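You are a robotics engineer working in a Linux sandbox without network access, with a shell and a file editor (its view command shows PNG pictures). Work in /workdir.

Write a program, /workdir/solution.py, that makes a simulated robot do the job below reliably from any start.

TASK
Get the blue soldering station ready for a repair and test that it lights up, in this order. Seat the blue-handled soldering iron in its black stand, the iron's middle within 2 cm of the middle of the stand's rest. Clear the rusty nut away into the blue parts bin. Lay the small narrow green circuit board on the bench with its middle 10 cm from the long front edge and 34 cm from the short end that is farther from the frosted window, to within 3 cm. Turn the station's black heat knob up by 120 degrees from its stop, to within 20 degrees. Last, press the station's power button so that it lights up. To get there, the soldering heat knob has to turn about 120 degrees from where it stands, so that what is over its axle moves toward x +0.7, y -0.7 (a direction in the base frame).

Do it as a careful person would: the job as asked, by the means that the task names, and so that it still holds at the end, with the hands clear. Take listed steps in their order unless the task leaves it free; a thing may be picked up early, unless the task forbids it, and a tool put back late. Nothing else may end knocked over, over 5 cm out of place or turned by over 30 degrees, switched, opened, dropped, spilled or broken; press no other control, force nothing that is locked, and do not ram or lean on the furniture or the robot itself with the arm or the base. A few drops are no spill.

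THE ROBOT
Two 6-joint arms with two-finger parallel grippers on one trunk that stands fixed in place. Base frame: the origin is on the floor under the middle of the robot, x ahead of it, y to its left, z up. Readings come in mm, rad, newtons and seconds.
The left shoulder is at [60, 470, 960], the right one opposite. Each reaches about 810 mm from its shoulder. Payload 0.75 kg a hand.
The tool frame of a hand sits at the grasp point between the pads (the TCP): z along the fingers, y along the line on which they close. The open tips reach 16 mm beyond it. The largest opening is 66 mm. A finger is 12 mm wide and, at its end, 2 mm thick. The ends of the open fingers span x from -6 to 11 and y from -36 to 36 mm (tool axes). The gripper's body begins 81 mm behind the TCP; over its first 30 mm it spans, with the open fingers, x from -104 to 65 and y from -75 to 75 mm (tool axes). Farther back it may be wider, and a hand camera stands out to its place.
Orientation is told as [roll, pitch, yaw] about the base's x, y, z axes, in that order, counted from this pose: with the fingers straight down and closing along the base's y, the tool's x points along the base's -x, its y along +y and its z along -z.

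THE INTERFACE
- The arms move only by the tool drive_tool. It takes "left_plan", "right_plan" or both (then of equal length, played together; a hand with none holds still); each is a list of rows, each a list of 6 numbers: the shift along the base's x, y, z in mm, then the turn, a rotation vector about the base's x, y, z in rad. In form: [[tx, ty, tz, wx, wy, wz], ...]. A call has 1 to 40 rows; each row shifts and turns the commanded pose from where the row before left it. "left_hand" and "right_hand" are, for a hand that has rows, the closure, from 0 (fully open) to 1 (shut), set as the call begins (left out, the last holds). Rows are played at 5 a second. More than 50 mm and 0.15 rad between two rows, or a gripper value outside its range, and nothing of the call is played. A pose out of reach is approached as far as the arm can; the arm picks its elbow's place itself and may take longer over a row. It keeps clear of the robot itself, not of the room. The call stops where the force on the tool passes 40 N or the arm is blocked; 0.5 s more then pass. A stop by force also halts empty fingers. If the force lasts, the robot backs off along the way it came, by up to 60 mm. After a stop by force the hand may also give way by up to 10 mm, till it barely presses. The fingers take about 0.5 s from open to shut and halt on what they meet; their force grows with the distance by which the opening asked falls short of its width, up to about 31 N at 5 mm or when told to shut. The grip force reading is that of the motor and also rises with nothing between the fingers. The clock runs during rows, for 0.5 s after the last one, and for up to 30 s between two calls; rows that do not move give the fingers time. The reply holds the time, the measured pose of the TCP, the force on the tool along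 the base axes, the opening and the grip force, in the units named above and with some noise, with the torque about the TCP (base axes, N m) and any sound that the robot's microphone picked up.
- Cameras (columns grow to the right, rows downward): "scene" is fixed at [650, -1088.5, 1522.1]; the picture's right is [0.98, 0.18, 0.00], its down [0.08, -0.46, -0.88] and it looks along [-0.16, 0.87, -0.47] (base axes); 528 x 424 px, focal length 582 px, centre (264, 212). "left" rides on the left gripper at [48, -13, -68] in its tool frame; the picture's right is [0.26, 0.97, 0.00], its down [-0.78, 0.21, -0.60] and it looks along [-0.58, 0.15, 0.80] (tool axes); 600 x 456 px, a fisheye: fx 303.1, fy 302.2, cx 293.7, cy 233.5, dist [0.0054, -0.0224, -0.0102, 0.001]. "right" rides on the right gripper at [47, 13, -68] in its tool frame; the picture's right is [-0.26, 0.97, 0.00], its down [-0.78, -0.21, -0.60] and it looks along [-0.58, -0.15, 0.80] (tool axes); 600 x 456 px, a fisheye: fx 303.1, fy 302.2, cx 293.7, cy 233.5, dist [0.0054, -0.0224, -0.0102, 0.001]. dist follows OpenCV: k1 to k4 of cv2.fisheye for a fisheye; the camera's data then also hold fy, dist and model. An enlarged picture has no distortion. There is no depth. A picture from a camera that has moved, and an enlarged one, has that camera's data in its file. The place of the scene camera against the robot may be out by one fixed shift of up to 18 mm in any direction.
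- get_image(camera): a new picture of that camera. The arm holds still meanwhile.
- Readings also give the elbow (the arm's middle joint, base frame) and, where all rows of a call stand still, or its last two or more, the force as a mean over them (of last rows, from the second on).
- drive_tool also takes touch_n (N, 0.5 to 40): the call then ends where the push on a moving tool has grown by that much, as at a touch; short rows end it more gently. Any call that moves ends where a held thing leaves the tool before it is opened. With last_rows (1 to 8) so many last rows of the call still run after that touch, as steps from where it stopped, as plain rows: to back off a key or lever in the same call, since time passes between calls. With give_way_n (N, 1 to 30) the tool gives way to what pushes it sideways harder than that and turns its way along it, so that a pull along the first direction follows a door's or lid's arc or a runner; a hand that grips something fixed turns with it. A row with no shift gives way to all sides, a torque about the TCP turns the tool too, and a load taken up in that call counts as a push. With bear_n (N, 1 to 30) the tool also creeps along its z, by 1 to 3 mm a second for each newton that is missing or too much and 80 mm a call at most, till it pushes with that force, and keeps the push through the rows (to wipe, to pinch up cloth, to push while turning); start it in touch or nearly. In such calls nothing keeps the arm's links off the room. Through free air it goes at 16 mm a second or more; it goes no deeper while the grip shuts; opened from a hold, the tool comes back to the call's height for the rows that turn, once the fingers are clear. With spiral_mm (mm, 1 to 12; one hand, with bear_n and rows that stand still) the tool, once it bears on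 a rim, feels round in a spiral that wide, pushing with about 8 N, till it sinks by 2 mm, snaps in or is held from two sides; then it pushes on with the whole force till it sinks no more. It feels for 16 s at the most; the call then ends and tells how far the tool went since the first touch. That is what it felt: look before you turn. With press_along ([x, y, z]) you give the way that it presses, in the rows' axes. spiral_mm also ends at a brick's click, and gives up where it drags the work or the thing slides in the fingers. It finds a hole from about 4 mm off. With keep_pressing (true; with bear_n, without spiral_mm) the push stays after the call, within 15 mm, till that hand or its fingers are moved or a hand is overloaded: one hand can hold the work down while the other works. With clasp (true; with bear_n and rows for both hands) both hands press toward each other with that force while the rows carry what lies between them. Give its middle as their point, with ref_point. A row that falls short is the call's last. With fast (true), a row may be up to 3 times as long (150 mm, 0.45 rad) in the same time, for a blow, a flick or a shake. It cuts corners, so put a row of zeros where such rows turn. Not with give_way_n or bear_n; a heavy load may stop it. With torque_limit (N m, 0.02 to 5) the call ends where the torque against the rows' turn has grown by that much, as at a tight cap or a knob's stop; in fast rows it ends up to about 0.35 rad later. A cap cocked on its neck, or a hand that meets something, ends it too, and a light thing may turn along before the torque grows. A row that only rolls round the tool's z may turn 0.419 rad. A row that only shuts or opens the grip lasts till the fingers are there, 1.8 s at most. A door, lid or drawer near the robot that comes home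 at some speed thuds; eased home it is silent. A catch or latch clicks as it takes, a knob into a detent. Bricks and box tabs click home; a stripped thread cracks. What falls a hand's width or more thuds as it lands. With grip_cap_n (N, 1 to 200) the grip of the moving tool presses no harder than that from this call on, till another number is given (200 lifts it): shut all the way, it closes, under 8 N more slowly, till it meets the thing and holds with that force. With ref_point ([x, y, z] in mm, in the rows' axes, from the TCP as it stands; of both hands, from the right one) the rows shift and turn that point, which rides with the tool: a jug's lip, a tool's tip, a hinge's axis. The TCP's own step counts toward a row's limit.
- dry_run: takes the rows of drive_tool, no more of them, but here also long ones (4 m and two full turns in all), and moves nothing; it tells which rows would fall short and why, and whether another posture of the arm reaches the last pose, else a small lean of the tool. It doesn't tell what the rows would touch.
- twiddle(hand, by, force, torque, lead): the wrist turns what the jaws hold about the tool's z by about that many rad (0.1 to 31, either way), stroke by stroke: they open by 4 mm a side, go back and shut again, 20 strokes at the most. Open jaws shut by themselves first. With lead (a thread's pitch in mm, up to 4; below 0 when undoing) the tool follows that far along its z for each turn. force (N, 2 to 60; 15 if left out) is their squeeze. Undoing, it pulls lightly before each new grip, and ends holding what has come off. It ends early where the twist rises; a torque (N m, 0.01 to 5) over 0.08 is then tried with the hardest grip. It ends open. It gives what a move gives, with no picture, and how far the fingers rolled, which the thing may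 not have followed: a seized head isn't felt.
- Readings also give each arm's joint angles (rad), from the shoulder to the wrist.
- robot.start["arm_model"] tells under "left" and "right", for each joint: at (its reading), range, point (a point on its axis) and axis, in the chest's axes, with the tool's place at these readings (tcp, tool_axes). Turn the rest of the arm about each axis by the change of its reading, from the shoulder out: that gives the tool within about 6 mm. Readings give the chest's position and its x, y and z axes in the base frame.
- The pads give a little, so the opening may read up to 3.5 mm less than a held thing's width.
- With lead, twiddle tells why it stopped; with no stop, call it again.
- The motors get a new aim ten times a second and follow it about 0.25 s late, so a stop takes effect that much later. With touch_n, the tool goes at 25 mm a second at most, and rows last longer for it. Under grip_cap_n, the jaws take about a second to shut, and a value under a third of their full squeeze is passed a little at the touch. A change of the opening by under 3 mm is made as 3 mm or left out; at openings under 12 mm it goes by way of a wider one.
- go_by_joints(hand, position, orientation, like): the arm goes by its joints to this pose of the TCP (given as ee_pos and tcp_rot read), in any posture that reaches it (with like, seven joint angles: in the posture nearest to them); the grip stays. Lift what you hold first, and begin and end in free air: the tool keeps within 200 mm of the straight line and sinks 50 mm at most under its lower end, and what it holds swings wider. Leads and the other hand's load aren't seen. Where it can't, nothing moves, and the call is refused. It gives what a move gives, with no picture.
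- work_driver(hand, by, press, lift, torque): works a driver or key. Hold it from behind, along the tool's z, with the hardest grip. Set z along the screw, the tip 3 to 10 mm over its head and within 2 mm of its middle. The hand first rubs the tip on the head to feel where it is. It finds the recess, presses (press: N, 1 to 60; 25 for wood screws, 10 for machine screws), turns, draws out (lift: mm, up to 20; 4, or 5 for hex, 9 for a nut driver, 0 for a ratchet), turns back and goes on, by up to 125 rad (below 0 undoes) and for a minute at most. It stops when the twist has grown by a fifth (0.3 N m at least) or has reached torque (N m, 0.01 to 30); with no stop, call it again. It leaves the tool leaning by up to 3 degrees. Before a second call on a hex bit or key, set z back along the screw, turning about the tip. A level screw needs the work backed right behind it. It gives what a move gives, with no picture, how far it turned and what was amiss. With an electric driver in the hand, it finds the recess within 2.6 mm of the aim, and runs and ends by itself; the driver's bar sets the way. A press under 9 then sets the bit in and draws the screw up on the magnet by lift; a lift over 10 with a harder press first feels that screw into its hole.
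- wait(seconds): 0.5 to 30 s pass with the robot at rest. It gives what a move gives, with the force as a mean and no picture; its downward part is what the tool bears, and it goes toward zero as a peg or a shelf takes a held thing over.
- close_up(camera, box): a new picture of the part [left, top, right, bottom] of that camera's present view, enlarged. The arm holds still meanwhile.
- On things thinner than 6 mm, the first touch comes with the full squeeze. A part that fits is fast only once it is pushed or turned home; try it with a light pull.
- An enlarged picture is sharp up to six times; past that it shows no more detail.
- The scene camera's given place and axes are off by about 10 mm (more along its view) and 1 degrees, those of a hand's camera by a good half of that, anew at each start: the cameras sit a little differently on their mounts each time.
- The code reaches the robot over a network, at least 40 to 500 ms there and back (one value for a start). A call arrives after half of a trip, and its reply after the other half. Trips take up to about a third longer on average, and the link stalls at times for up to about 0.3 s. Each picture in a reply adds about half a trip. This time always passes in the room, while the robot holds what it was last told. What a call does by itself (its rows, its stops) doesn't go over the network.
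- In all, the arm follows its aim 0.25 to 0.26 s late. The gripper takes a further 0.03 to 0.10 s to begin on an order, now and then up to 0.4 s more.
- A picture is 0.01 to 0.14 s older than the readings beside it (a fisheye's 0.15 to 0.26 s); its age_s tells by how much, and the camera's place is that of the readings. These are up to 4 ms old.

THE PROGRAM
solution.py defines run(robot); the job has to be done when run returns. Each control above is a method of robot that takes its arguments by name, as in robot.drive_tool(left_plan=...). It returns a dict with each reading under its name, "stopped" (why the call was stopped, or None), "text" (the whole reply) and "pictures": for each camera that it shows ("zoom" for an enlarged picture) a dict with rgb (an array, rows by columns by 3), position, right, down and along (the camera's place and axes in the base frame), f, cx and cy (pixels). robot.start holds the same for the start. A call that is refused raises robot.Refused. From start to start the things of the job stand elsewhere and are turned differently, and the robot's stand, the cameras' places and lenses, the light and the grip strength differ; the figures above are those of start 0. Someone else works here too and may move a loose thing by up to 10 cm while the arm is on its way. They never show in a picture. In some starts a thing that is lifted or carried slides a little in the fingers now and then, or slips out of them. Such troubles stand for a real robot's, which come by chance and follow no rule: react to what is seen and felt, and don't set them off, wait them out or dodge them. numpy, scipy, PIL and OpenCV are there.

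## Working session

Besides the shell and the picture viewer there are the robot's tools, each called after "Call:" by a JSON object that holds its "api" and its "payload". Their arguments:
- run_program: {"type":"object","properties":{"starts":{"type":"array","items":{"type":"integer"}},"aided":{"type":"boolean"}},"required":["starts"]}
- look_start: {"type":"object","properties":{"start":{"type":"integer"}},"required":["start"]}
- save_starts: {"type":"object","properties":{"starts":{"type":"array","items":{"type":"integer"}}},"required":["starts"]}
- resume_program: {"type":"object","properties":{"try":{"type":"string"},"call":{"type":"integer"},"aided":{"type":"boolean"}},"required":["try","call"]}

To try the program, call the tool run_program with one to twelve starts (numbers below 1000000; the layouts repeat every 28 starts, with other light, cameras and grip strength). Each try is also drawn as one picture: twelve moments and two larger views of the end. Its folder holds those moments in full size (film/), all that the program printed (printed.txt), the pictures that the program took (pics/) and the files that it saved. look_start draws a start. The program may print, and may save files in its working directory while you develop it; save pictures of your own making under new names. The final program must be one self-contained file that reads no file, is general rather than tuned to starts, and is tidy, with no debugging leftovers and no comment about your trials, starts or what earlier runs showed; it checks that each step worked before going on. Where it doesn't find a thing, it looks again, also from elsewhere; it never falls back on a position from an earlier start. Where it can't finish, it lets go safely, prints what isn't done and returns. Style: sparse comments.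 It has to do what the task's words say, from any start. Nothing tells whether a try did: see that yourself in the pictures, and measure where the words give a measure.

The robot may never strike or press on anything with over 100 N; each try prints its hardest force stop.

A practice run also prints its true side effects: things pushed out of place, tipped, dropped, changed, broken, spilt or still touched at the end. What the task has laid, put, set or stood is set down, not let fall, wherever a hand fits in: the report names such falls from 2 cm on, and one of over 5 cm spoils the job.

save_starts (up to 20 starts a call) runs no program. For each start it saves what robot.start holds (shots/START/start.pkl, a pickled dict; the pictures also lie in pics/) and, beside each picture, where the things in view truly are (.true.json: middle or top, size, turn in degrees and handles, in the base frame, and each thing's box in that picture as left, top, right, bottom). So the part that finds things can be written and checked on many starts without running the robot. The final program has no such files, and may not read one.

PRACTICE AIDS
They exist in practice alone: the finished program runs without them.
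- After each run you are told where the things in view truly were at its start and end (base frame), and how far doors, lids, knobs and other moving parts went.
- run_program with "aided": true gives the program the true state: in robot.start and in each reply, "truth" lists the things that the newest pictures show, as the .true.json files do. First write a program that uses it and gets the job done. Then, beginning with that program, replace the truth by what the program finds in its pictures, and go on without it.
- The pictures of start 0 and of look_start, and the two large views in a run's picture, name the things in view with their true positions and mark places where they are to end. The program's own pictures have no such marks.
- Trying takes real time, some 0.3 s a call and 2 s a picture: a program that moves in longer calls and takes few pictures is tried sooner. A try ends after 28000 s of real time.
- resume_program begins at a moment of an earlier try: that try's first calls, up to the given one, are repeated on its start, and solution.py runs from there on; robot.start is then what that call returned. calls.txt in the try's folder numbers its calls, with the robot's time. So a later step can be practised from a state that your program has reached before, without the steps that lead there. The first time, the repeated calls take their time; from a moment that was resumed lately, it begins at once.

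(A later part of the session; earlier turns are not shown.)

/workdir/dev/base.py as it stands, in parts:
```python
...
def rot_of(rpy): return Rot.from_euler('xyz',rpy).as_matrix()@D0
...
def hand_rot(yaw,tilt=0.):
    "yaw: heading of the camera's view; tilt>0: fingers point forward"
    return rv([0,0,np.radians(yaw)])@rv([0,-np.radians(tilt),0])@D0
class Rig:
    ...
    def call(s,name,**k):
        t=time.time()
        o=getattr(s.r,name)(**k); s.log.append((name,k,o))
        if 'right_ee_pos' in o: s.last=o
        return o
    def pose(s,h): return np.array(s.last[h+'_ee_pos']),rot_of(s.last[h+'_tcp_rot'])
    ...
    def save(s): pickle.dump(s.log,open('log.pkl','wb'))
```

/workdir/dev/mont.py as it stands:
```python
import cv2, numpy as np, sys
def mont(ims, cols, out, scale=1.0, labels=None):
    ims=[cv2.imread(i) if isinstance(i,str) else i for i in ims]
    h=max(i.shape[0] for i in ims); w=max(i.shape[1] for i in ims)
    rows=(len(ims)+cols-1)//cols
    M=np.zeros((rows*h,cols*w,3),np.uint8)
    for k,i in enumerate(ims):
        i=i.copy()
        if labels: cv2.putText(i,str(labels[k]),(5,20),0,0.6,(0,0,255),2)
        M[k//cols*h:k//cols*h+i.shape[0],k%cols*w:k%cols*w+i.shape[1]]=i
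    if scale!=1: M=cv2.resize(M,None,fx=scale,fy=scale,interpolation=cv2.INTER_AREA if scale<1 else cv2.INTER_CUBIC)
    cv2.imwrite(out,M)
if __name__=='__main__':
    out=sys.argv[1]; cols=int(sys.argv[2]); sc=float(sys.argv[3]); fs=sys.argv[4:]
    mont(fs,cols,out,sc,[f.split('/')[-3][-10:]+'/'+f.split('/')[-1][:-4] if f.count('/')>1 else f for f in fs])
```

View /workdir/runs/004_start0/film.png

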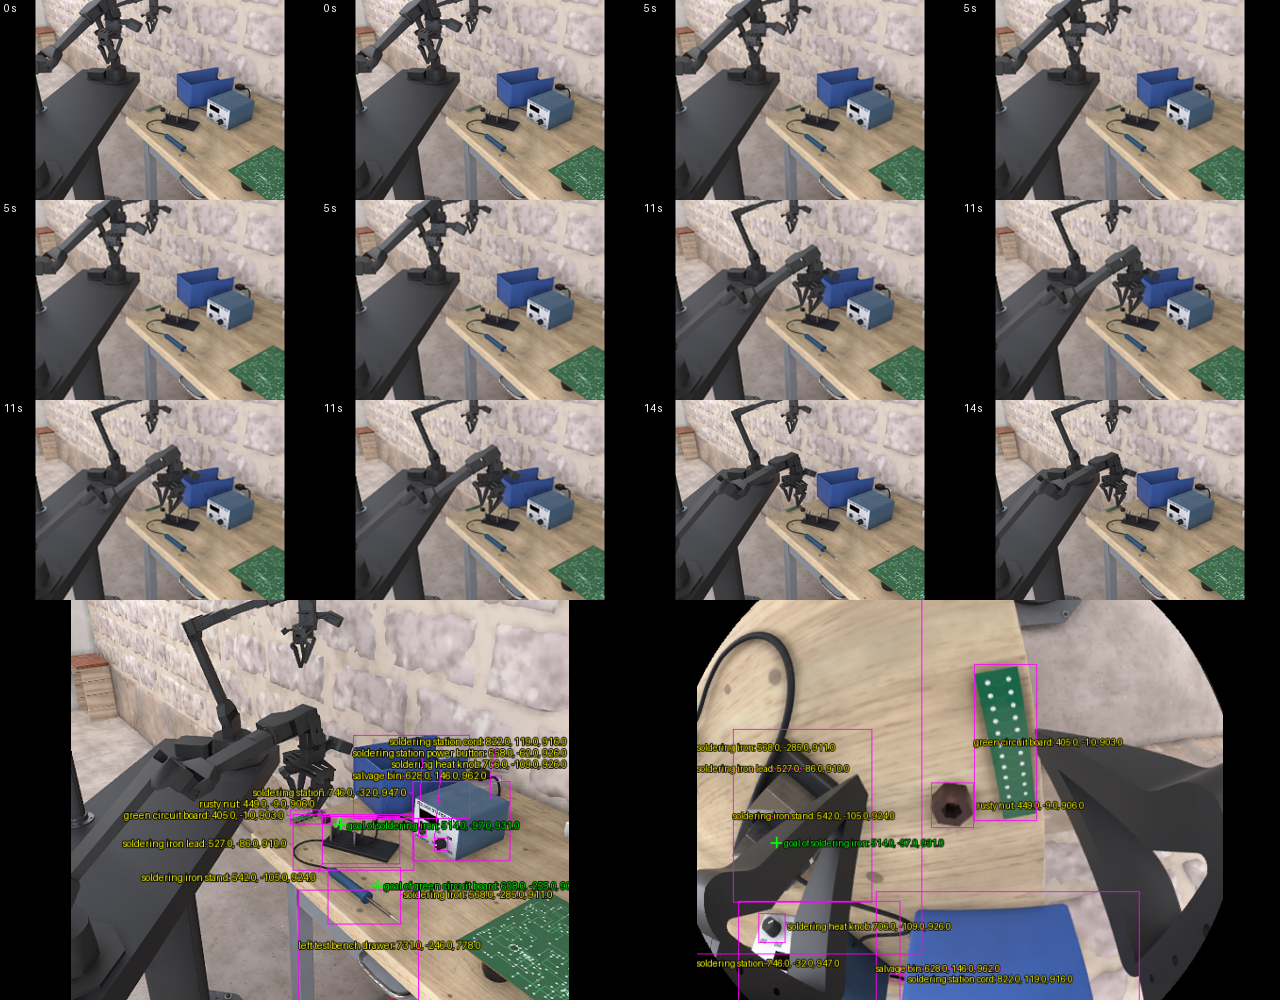

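```bash
cd /workdir; cat >> dev/base.py <<'E'
L1=np.hypot(60,300.); A1=np.arctan2(60,300.); L2=300.; L3=199.8
SH={'left':np.array([60,470,960.]),'right':np.array([60,-470,960.])}
def Rx(a): c,s=np.cos(a),np.sin(a); return np.array([[1,0,0],[0,c,-s],[0,s,c]])
def Ry(a): c,s=np.cos(a),np.sin(a); return np.array([[c,0,s],[0,1,0],[-s,0,c]])
def Rz(a): c,s=np.cos(a),np.sin(a); return np.array([[c,-s,0],[s,c,0],[0,0,1]])
TOOL=Ry(np.pi/2)
def fk(h,q):
    "q: 6 joints in right-arm sign convention"
    R1=Rz(q[0]); e=SH[h]+R1@Ry(q[1]+A1)@[0,0,L1]
    Rf=R1@Ry(q[1]+q[2]-np.pi/2); w=e+Rf@[L2,0,0]
    R=Rf@Rx(q[3])@Ry(q[4])@Rx(q[5])@TOOL
    return w+R[:,2]*L3,R
def joints(h,o):
    q=np.array(o[h+'_joint angles'])[[0,1,3,4,5,6]]
    return q*[-1,1,1,-1,1,-1] if h=='left' else q
def ik(h,p,R):
    w=np.array(p,float)-R[:,2]*L3-SH[h]
    q0=np.arctan2(w[1],w[0]); r=np.hypot(w[0],w[1]); d=np.hypot(r,w[2])
    if d>L1+L2-0.01: return None
    bend=np.arccos((d*d-L1*L1-L2*L2)/(2*L1*L2))
    q1=np.arctan2(r,w[2])-np.arctan2(L2*np.sin(bend),L1+L2*np.cos(bend))-A1
    q2=bend+A1
    M=(Rz(q0)@Ry(q1+q2-np.pi/2)).T@R@TOOL.T
    q4=np.arccos(np.clip(M[0,0],-1,1))
    return np.array([q0,q1,q2,np.arctan2(M[1,0],-M[2,0]),q4,np.arctan2(M[0,1],M[0,2])])
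def ok(h,p,R):
    q=ik(h,p,R)
    return q is not None and q[1]<1.2 and q[2]>0.36 and q[4]<2.15
E
python3 - <<'E'
exec(open('dev/base.py').read())
L=pickle.load(open('runs/004_start0/log.pkl','rb'))
for n,k,o in L:
    if 'right_ee_pos' in o:
      for h in ['right']+(['left'] if n=='start' else []):
        q=joints(h,o); p,R=fk(h,q)
        print(h,p-o[h+'_ee_pos'],np.degrees(Rot.from_matrix(R@rot_of(o[h+'_tcp_rot']).T).as_rotvec()),ik(h,o[h+'_ee_pos'],rot_of(o[h+'_tcp_rot']))-q)
for t in L[-2][2]['truth']: print(t)
# max height for given radius and tilt
for tilt in [-20,-10,0,10,20,30,45]:
    print(tilt,[(r,max([z for z in range(900,1400,5) if ok('right',SH['right']*[1,1,0]+[r,0,z],hand_rot(0,tilt))],default=0)) for r in range(200,760,50)])
E
```

```text
right [ 0.61 -0.13  0.07] [ 0.01  0.06 -0.05] [ 0. -0.  0. -0. -0.  0.]
left [0.15 0.   0.26] [0.   0.02 0.02] [ 0. -0.  0. -0. -0.  0.]
right [ 0.39  0.54 -0.23] [-0.03  0.09  0.1 ] [ 0.   -0.    0.01 -0.   -0.    0.  ]
right [0.1  0.08 0.06] [ 0.02  0.02 -0.07] [ 0. -0.  0. -0. -0. -0.]
right [ 0.71  0.26 -0.15] [-0.01  0.04  0.06] [ 0. -0.  0. -0. -0.  0.]
right [-0.01 -0.   -0.04] [-0.03  0.04 -0.  ] [ 0. -0.  0. -0. -0. -0.]
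right [-0.14  0.61 -0.46] [-0.08  0.14  0.11] [-0. -0.  0. -0. -0.  0.]
right [ 0.59 -0.03  0.16] [-0.   -0.01 -0.07] [ 0.   -0.    0.01  0.   -0.   -0.  ]
right [ 0.03 -0.18 -0.21] [0.04 0.11 0.07] [ 0. -0.  0. -0. -0.  0.]
right [ 0.18  0.18 -0.92] [-0.07  0.11 -0.01] [-0.   -0.01  0.01  0.   -0.01 -0.  ]
right [ 0.38 -0.25 -0.23] [-0.01  0.02 -0.05] [ 0.   -0.    0.01 -0.   -0.   -0.  ]
right [ 0.06  0.35 -0.54] [-0.01  0.03  0.11] [-0. -0.  0. -0. -0.  0.]
{'name': 'soldering iron', 'centre': [568.0, -285.0, 911.0], 'size': [204.0, 24.0, 24.0], 'yaw': -44.0, 'tilt': 23, 'foot_top_z': [893.0, 929.0]}
{'name': 'iron stand', 'top': [514.0, -97.0, 931.0], 'size': [40.0, 80.0], 'yaw': -107.0}
{'name': 'rusty nut', 'centre': [449.0, -9.0, 906.0], 'size': [24.0, 21.0, 12.0], 'yaw': 21.0, 'tilt': 0, 'foot_top_z': [900.0, 912.0]}
{'name': 'salvage bin', 'centre': [628.0, 146.0, 962.0], 'size': [150.0, 235.0, 125.0], 'yaw': 123.0, 'tilt': 0, 'foot_top_z': [900.0, 1025.0], 'handles': [[724.0, 208.0, 965.0]]}
{'name': 'green circuit board', 'centre': [405.0, -1.0, 903.0], 'size': [85.0, 20.0, 7.0], 'yaw': 45.0, 'tilt': 0, 'foot_top_z': [900.0, 907.0]}
{'name': 'soldering heat knob', 'centre': [706.0, -109.0, 926.0], 'handles': [[705.0, -109.0, 926.0]], 'moves': 'turns', 'axis': [0.71, 0.71, 0.0], 'pivot': [711.0, -104.0, 926.0], 'now': 0.0, 'shut_open': [0.0, 240.0]}
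{'name': 'soldering station power button', 'centre': [668.0, -62.0, 926.0], 'handles': [[667.0, -63.0, 926.0]], 'moves': 'slides', 'axis': [0.71, 0.71, 0.0], 'now': -0.0, 'shut_open': [0.0, 2.0]}
{'name': 'soldering iron lead', 'centre': [527.0, -86.0, 910.0], 'corners': [[611.0, 36.0, 905.0], [407.0, -150.0, 904.0], [495.0, -213.0, 909.0], [678.0, -7.0, 915.0]], 'top_z': 919.0}
{'name': 'soldering iron stand', 'centre': [542.0, -105.0, 924.0], 'size': [70.0, 150.0, 49.0], 'yaw': -107.0, 'tilt': 0, 'foot_top_z': [900.0, 949.0]}
{'name': 'soldering station', 'centre': [746.0, -32.0, 947.0], 'size': [130.0, 150.0, 95.0], 'yaw': -45.0, 'tilt': 0, 'foot_top_z': [900.0, 995.0]}
{'name': 'left test bench drawer', 'centre': [731.0, -246.0, 778.0], 'handles': [[602.0, -375.0, 798.0]], 'moves': 'slides', 'axis': [-0.71, -0.71, 0.0], 'now': 0.0, 'shut_open': [0.0, 415.0]}
{'name': 'soldering station cord', 'centre': [822.0, 119.0, 916.0], 'corners': [[824.0, 187.0, 951.0], [800.0, 22.0, 920.0], [800.0, 22.0, 920.0], [850.0, 169.0, 918.0]], 'top_z': 958.0}
-20 [(200, 1145), (250, 1145), (300, 1135), (350, 1115), (400, 1090), (450, 1045), (500, 970), (550, 0), (600, 0), (650, 0), (700, 0), (750, 0)]
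-10 [(200, 1180), (250, 1185), (300, 1180), (350, 1165), (400, 1140), (450, 1100), (500, 1040), (550, 910), (600, 0), (650, 0), (700, 0), (750, 0)]
0 [(200, 1225), (250, 1230), (300, 1225), (350, 1210), (400, 1190), (450, 1155), (500, 1095), (550, 1005), (600, 0), (650, 0), (700, 0), (750, 0)]
10 [(200, 1265), (250, 1270), (300, 1270), (350, 1255), (400, 1235), (450, 1200), (500, 1145), (550, 1075), (600, 975), (650, 0), (700, 0), (750, 0)]
20 [(200, 1310), (250, 1315), (300, 1310), (350, 1300), (400, 1275), (450, 1240), (500, 1190), (550, 1135), (600, 1055), (650, 930), (700, 0), (750, 0)]
30 [(200, 1355), (250, 1360), (300, 1350), (350, 1335), (400, 1310), (450, 1275), (500, 1235), (550, 1185), (600, 1125), (650, 1035), (700, 0), (750, 0)]
45 [(200, 1395), (250, 1395), (300, 1395), (350, 1385), (400, 1360), (450, 1335), (500, 1300), (550, 1260), (600, 1210), (650, 1140), (700, 1045), (750, 0)]
```

```bash
cd /workdir; cat >> dev/base.py <<'E'
def jmove(s,h,p,R,step=30,rstep=0.1,**k):
    p0,R0=s.pose(h); q0=joints(h,s.last); q1=ik(h,p,R)
    assert q1 is not None and ok(h,p,R),(p,q1)
    n=int(max(2,np.ceil(1.3*np.linalg.norm(np.array(p)-p0)/step),np.ceil(1.3*np.linalg.norm(Rot.from_matrix(R@R0.T).as_rotvec())/rstep),np.ceil(np.abs(q1-q0).max()/0.12)))
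    rows=[]; pp,RR=fk(h,q0)
    for i in range(1,n+1):
        t=i/n; t=0.5*t+0.5*t*t*(3-2*t)
        p2,R2=fk(h,q0+(q1-q0)*t)
        rows.append([float(x) for x in np.r_[p2-pp,Rot.from_matrix(R2@RR.T).as_rotvec()]]); pp,RR=p2,R2
    rows+= [[0.]*6]*2
    o=s.call('drive_tool',**{h+'_plan':rows},**k)
    p1,R1=s.pose(h)
    print('jmove',h,n,np.array(p,float),'err',p1-p,np.degrees(Rot.from_matrix(R1@R.T).as_rotvec()),'F',o[h+'_force'],'t',o['t'],o['stopped'],[l for l in o['text'].split('\n') if 'reach' in l])
    return o
Rig.jmove=jmove
def proj(c,P):
    P=np.atleast_2d(P)-c['position']; x=P@c['right']; y=P@c['down']; z=P@c['along']
    if c.get('model')=='fisheye':
        r=np.hypot(x,y)+1e-9; t=np.arctan2(r,z); k=c['dist']; td=t*(1+k[0]*t**2+k[1]*t**4+k[2]*t**6+k[3]*t**8)
        return np.c_[c['cx']+c['f']*td*x/r,c['cy']+c['fy']*td*y/r]
    return np.c_[c['cx']+c['f']*x/z,c['cy']+c['f']*y/z]
E
cat > dev/ex2.py <<'E'
def run(robot):
    g=Rig(robot)
    sc=robot.start['pictures']['scene']
    def zoom(P,half):
        u,v=proj(sc,np.array(P,float))[0]
        g.call('close_up',camera='scene',box=[int(u-half),int(v-half*0.8),int(u+half),int(v+half*0.8)])
    zoom([568,-285,911],55); zoom([542,-105,924],55); zoom([690,-85,945],50); zoom([425,0,905],44); zoom([296,-194,1290],90)
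    def shot(): return g.call('get_image',camera='right')
    g.jmove('right',[350,-200,1170],hand_rot(45,0)); shot()
    for c in [0.33,0.66,1.0,0.0]:
        g.call('drive_tool',right_plan=[[0]*6]*3,right_hand=c); print(g.last['right_finger_gap']); shot()
    g.jmove('right',[400,-250,1170],hand_rot(45,0)); shot()
    g.jmove('right',[350,-250,1100],hand_rot(45,-15)); shot()
    g.jmove('right',[400,-150,1080],hand_rot(45,0)); shot()
    g.jmove('right',[520,-270,1020],hand_rot(45,0)); shot()
    g.jmove('right',[530,-250,960],hand_rot(45,0)); shot()
    g.jmove('right',[530,-250,1020],hand_rot(45,0))
    g.jmove('right',[480,-130,1020],hand_rot(45,0)); shot()
    g.jmove('right',[510,-110,990],hand_rot(73,10)); shot()
    g.jmove('right',[600,-180,1000],hand_rot(45,30)); shot()
    g.jmove('right',[660,-155,970],hand_rot(45,50)); shot()
    g.call('close_up',camera='right',box=[200,130,400,330])
    zoom([620,-190,1030],110)
    g.jmove('right',[500,-150,1050],hand_rot(45,20))
    g.jmove('right',[405,-20,1000],hand_rot(45,10)); shot()
    g.jmove('right',[405,-20,950],hand_rot(45,10)); shot()
    g.save()
E
cat dev/base.py dev/ex2.py > solution.py
```

```text
(no output)
```

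Call:
{"api": "run_program", "payload": {"starts": [0], "aided": true}}

```text
start 0: the program crashed; ended at 1 s after 5 calls; force stops 0; side effects: none; picture: runs/005_start0/film.png
truly, at the start (base frame, mm): soldering iron middle [568.0, -285.0, 911.0], turned -44.0 degrees; iron stand top [514.0, -97.0, 931.0], turned -107.0 degrees; rusty nut middle [449.0, -9.0, 906.0], turned 21.0 degrees; salvage bin middle [628.0, 146.0, 962.0], turned 123.0 degrees; green circuit board middle [405.0, -1.0, 903.0], turned 45.0 degrees; soldering heat knob middle [706.0, -109.0, 926.0], turned to 0.0 degrees (shut 0.0, open 240.0); soldering station power button middle [668.0, -62.0, 926.0], slid to -0.0 (shut 0.0, open 2.0); soldering iron lead middle [527.0, -86.0, 910.0]; soldering iron stand middle [542.0, -105.0, 924.0], turned -107.0 degrees
truly, at the end (base frame, mm): soldering iron middle [568.0, -285.0, 911.0], turned -44.0 degrees; iron stand top [514.0, -97.0, 931.0], turned -107.0 degrees; rusty nut middle [449.0, -9.0, 906.0], turned 21.0 degrees; salvage bin middle [628.0, 146.0, 962.0], turned 123.0 degrees; green circuit board middle [405.0, -1.0, 903.0], turned 45.0 degrees; soldering heat knob middle [706.0, -109.0, 926.0], turned to 0.0 degrees (shut 0.0, open 240.0); soldering station power button middle [668.0, -62.0, 926.0], slid to -0.0 (shut 0.0, open 2.0); soldering iron lead middle [527.0, -86.0, 910.0]; soldering iron stand middle [542.0, -105.0, 924.0], turned -107.0 degrees
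truly, parts that move: soldering heat knob turns from 0 (shut) to 240 (open) degrees: 0 at the start, 0 to 0 on the way, 0 at the end; soldering station power button slides from 0 (shut) to 2 (open) mm: -0 at the start, -0 to -0 on the way, -0 at the end
Traceback (most recent call last):
  File "solution.py", line 85, in run
    zoom([568,-285,911],55); zoom([542,-105,924],55); zoom([690,-85,945],50); zoom([425,0,905],44); zoom([296,-194,1290],90)
                                                                                                    ~~~~^^^^^^^^^^^^^^^^^^^^
  File "solution.py", line 84, in zoom
    g.call('close_up',camera='scene',box=[int(u-half),int(v-half*0.8),int(u+half),int(v+half*0.8)])
    ~~~~~~^^^^^^^^^^^^^^^^^^^^^^^^^^^^^^^^^^^^^^^^^^^^^^^^^^^^^^^^^^^^^^^^^^^^^^^^^^^^^^^^^^^^^^^^^
  File "solution.py", line 16, in call
    o=getattr(s.r,name)(**k); s.log.append((name,k,o))
Refused: -5 is not a number from 0 to 424
```

```bash
cd /workdir; sed -i 's/box=\[int(u-half),int(v-half\*0.8),int(u+half),int(v+half\*0.8)\]/box=[max(0,int(u-half)),max(0,int(v-half*0.8)),min(528,int(u+half)),min(424,int(v+half*0.8))]/' dev/ex2.py; cat dev/base.py dev/ex2.py > solution.py
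```

```text
(no output)
```

Call:
{"api": "run_program", "payload": {"starts": [0], "aided": true}}

```text
start 0: the program ran to its end; ended at 44 s after 41 calls; force stops 0; side effects: none; picture: runs/006_start0/film.png
truly, at the start (base frame, mm): soldering iron middle [568.0, -285.0, 911.0], turned -44.0 degrees; iron stand top [514.0, -97.0, 931.0], turned -107.0 degrees; rusty nut middle [449.0, -9.0, 906.0], turned 21.0 degrees; salvage bin middle [628.0, 146.0, 962.0], turned 123.0 degrees; green circuit board middle [405.0, -1.0, 903.0], turned 45.0 degrees; soldering heat knob middle [706.0, -109.0, 926.0], turned to 0.0 degrees (shut 0.0, open 240.0); soldering station power button middle [668.0, -62.0, 926.0], slid to -0.0 (shut 0.0, open 2.0); soldering iron lead middle [527.0, -86.0, 910.0]; soldering iron stand middle [542.0, -105.0, 924.0], turned -107.0 degrees
truly, at the end (base frame, mm): soldering iron middle [568.0, -285.0, 911.0], turned -44.0 degrees; iron stand top [514.0, -97.0, 931.0], turned -107.0 degrees; rusty nut middle [449.0, -9.0, 906.0], turned 21.0 degrees; salvage bin middle [628.0, 146.0, 962.0], turned 123.0 degrees; green circuit board middle [405.0, -1.0, 903.0], turned 45.0 degrees; soldering heat knob middle [706.0, -109.0, 926.0], turned to 0.0 degrees (shut 0.0, open 240.0); soldering station power button middle [668.0, -62.0, 926.0], slid to -0.0 (shut 0.0, open 2.0); soldering iron lead middle [527.0, -86.0, 910.0]; soldering iron stand middle [542.0, -105.0, 924.0], turned -107.0 degrees; soldering station middle [746.0, -32.0, 947.0], turned -45.0 degrees; left test bench drawer middle [731.0, -246.0, 778.0], slid to 0.0 (shut 0.0, open 415.0); soldering station cord middle [822.0, 119.0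, 916.0]
truly, parts that move: soldering heat knob turns from 0 (shut) to 240 (open) degrees: 0 at the start, 0 to 0 on the way, 0 at the end; soldering station power button slides from 0 (shut) to 2 (open) mm: -0 at the start, -0 to -0 on the way, -0 at the end; left test bench drawer slides from 0 (shut) to 415 (open) mm: 0 at the start, 0 to 0 on the way, 0 at the end
jmove right 11 [ 350. -200. 1170.] err [-3.9 -0.4  5.9] [0.77 0.04 0.21] F [1.0, 3.3, 8.5] t 4.4 None []
44.0
21.9
0.0
65.6
jmove right 4 [ 400. -250. 1170.] err [-1.   1.8 -1.1] [0.28 0.45 0.09] F [-15.4, -9.4, -15.2] t 14.3 None []
jmove right 4 [ 350. -250. 1100.] err [ 4.6  0.4 -7.1] [-0.94  0.94  0.32] F [18.0, 12.5, 9.7] t 16.4 None []
jmove right 5 [ 400. -150. 1080.] err [-3.8 -5.8  5.4] [ 0.56 -0.97 -0.37] F [-3.9, -5.3, -1.5] t 18.7 None []
jmove right 8 [ 520. -270. 1020.] err [-3.5 -1.   2.1] [ 0.36 -0.04 -0.02] F [-22.5, -10.2, -8.8] t 21.6 None []
jmove right 3 [ 530. -250.  960.] err [1.  0.1 5.4] [ 0.49 -0.49 -0.14] F [2.6, 0.0, 6.3] t 23.5 None []
jmove right 3 [ 530. -250. 1020.] err [-0.4  1.  -7.3] [ 0.    0.57 -0.08] F [-26.3, -12.9, -11.1] t 25.4 None []
jmove right 6 [ 480. -130. 1020.] err [-0.6  2.   1.5] [-0.49 -0.08 -0.08] F [-22.0, -18.8, -9.5] t 27.7 None []
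jmove right 7 [ 510. -110.  990.] err [  1.6   1.2 -20.7] [-1.09  1.82  0.05] F [26.8, 20.3, 6.6] t 30.4 None []
jmove right 9 [ 600. -180. 1000.] err [ 0.4 -1.  -3.6] [-0.77 -0.08 -0.02] F [27.2, 14.0, 4.7] t 33.4 None []
jmove right 5 [ 660. -155.  970.] err [-2.2 -1.6 27.3] [ 1.4  -1.87 -0.6 ] F [3.8, 2.5, 6.6] t 35.7 None []
jmove right 8 [ 500. -150. 1050.] err [  3.9   0.1 -22.9] [-1.19  1.57  0.07] F [8.7, 6.2, -3.8] t 39.1 None []
jmove right 8 [ 405.  -20. 1000.] err [-2.3 -1.2 19.7] [ 0.8  -1.75  0.19] F [-17.8, -24.2, -11.1] t 41.7 None []
jmove right 4 [405. -20. 950.] err [-3.6  2.2  3.8] [ 0.42 -0.42  0.03] F [2.2, 3.7, 6.6] t 43.8 None []
```

```bash
cd /workdir; ls runs/006_start0/pics | grep png | tr '\n' ' '; python3 dev/mont.py dev/a.png 3 1 $(ls runs/006_start0/pics/*zoom.png)
```

```text
000_left.png 000_right.png 000_scene.png 001_zoom.png 002_zoom.png 003_zoom.png 004_zoom.png 005_zoom.png 007_right.png 010_right.png 012_right.png 014_right.png 017_right.png 019_right.png 021_right.png 024_right.png 026_right.png 028_right.png 032_right.png 034_right.png 037_right.png 040_right.png 041_zoom.png 042_zoom.png 046_right.png 048_right.png 
```

View /workdir/dev/a.png

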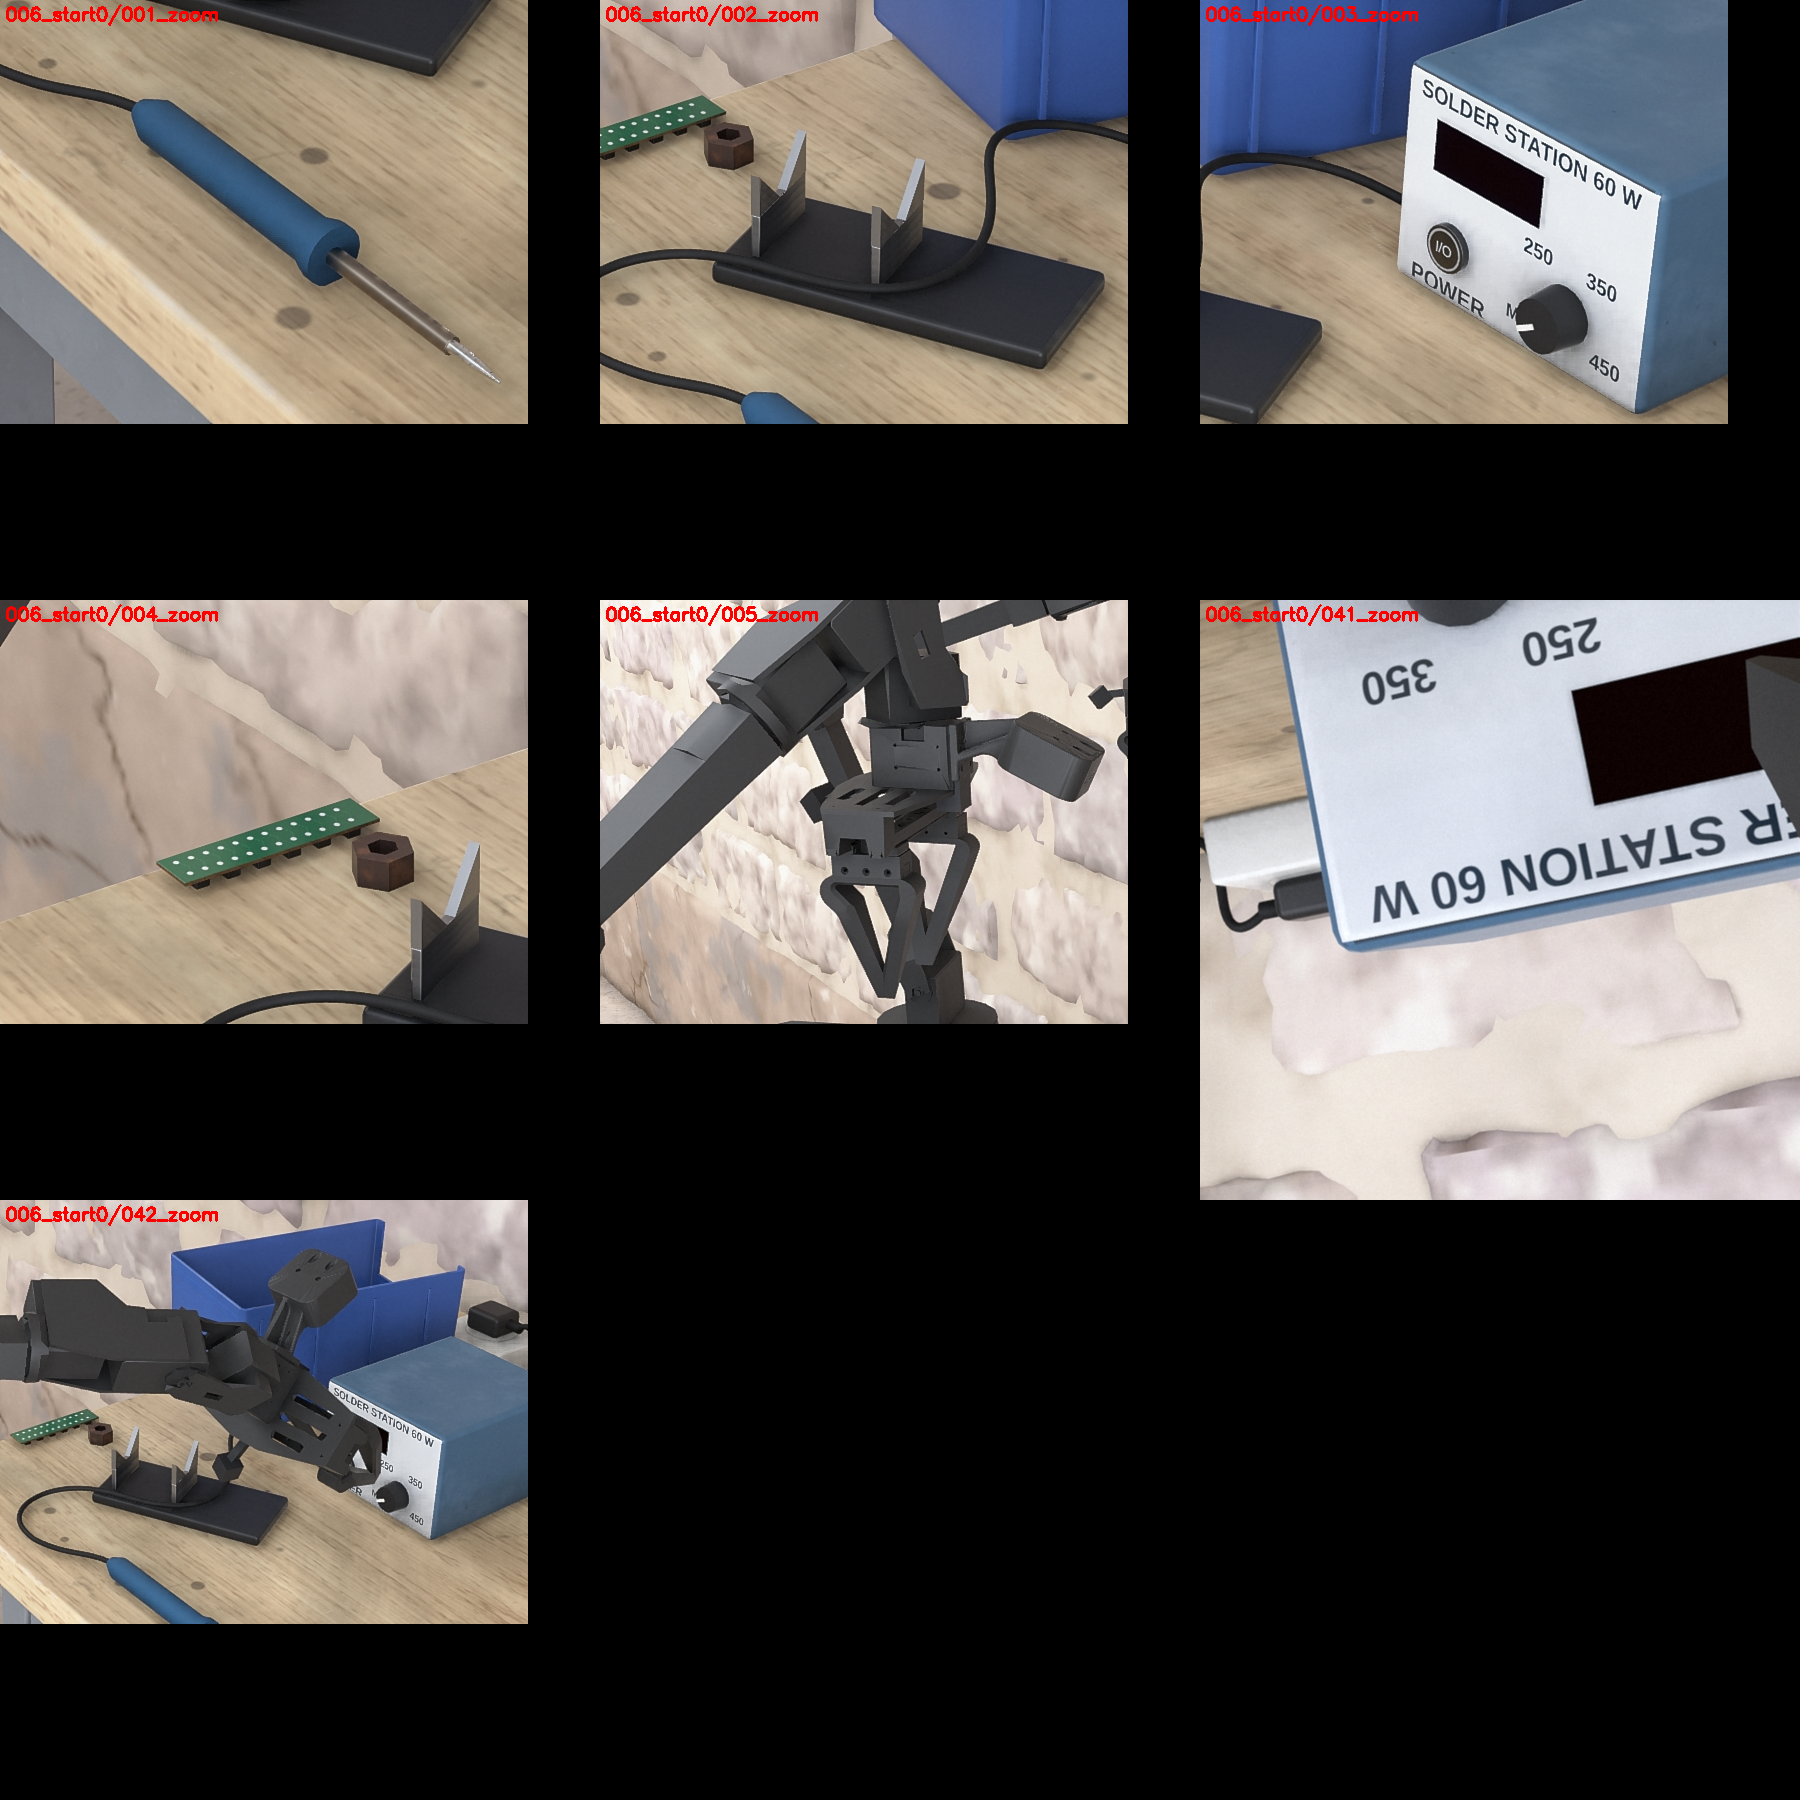

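```bash
cd /workdir; python3 dev/mont.py dev/a.png 3 1 $(for i in 007 014 021 024 028 034 037 040 048; do echo runs/006_start0/pics/${i}_right.png; done)
```

```text
(no output)
```

View /workdir/dev/a.png

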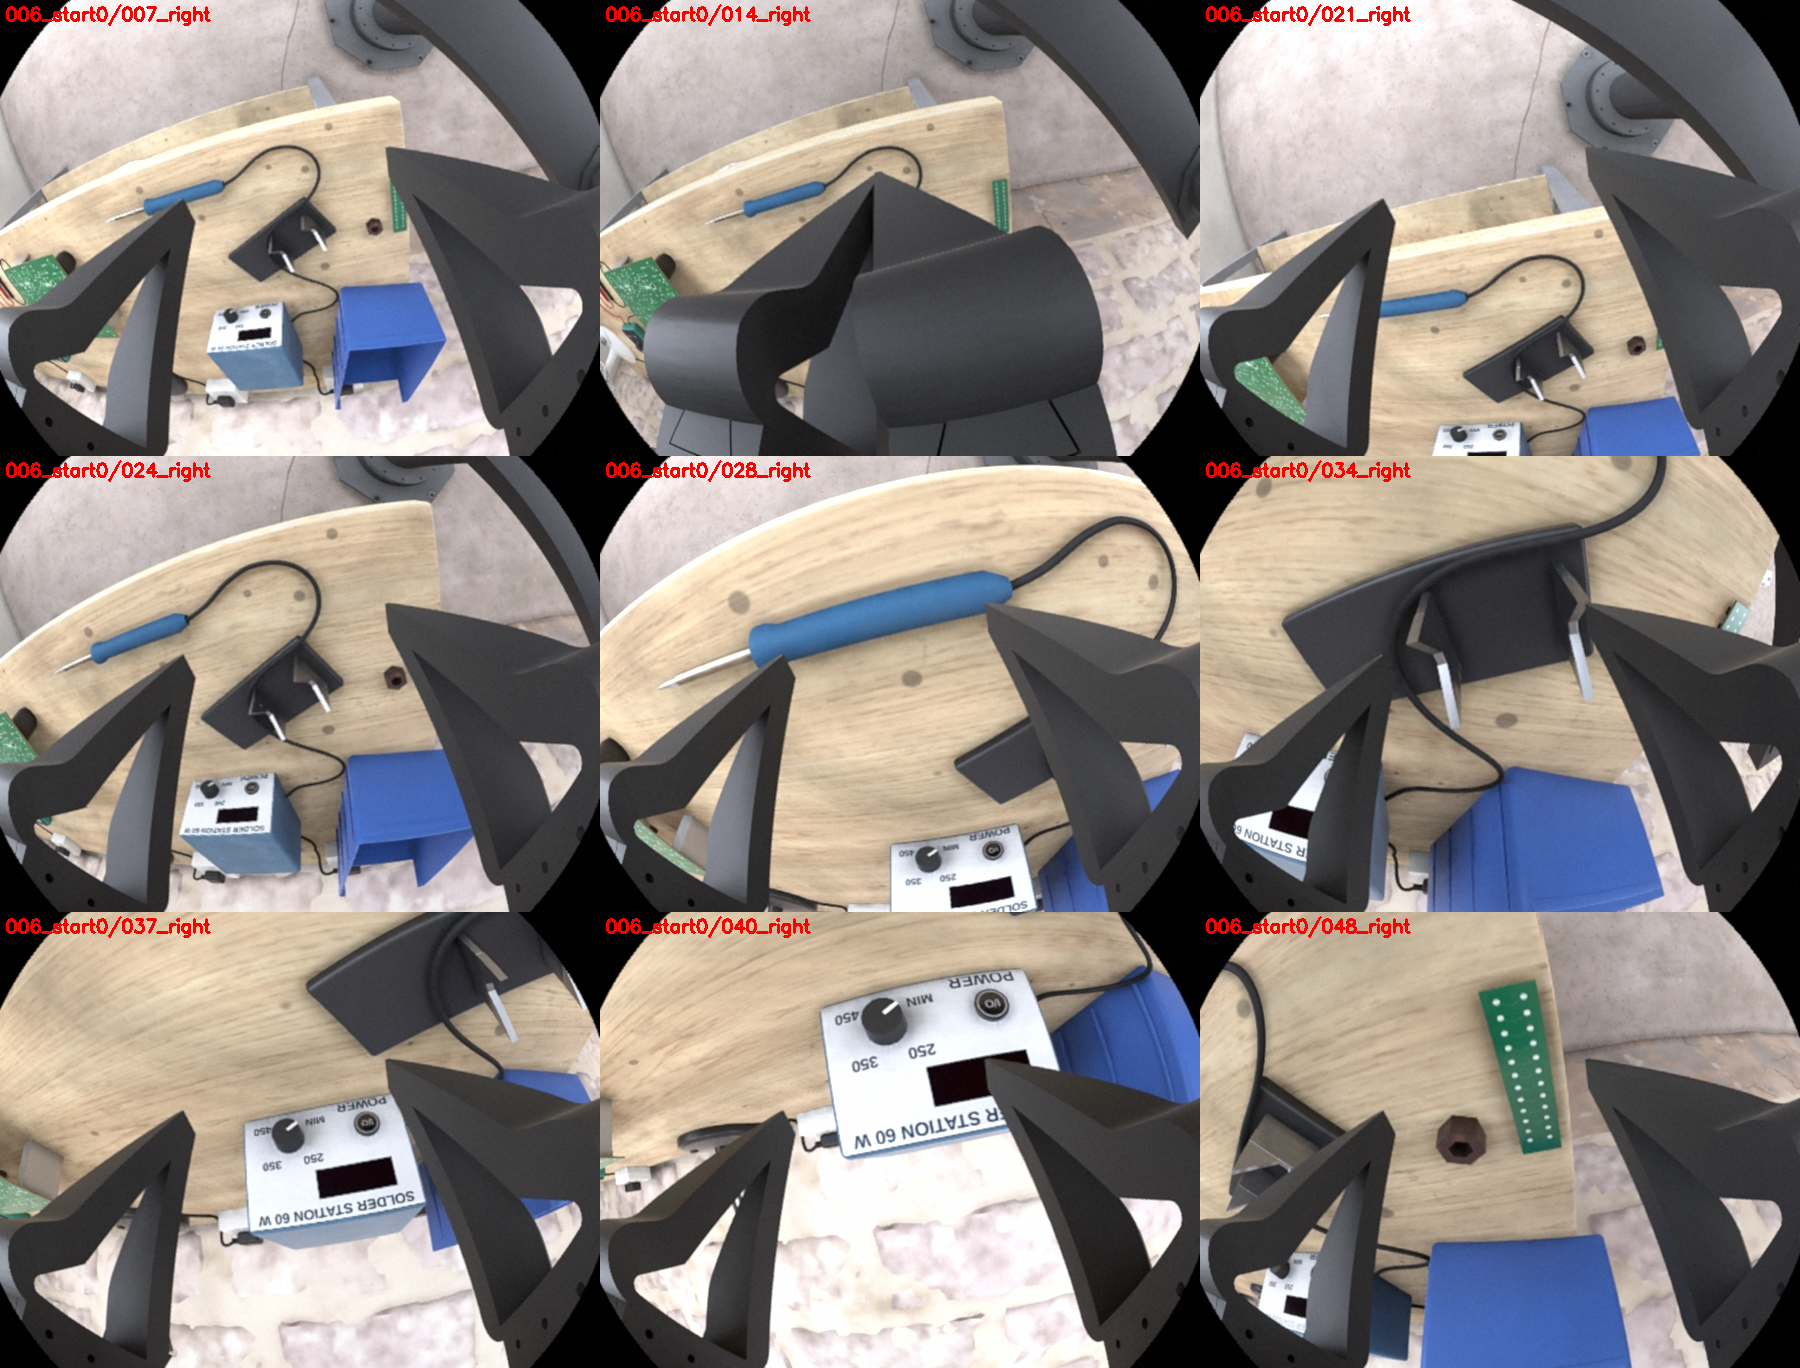

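```bash
cd /workdir; cat > dev/t1.py <<'E'
exec(open('dev/base.py').read())
import sys; sys.path.insert(0,'dev')
from mont import mont
L=pickle.load(open('runs/006_start0/log.pkl','rb'))
pics=[o['pictures']['right'] for n,k,o in L if 'right' in o.get('pictures',{})]
U=np.array([1,-1,0])/2**.5; V=np.array([1,1,0])/2**.5; C=np.array([297,-85,900.])
uu,vv=np.meshgrid(np.arange(-60,540.),np.arange(400,-50.,-1))
P=C+uu[...,None]*U+vv[...,None]*V
out=[]
for c in pics:
    m=proj(c,P.reshape(-1,3)).reshape(*uu.shape,2).astype(np.float32)
    o=cv2.remap(c['rgb'][...,::-1],m[...,0],m[...,1],cv2.INTER_LINEAR)
    cv2.line(o,(60,0),(60,400),(0,0,255),1); cv2.line(o,(60,400),(600,400),(0,0,255),1)
    for X in ([449,-9],[405,-1],[568,-285]):
        d=np.r_[X,900]-C; cv2.drawMarker(o,(int(d@U+60),int(400-d@V)),(0,255,255))
    out.append(o)
print(len(out))
mont([out[i] for i in (0,1,7,8,9,10,12,13,15)],3,'dev/a.png')
E
python3 dev/t1.py
```

```text
17
```

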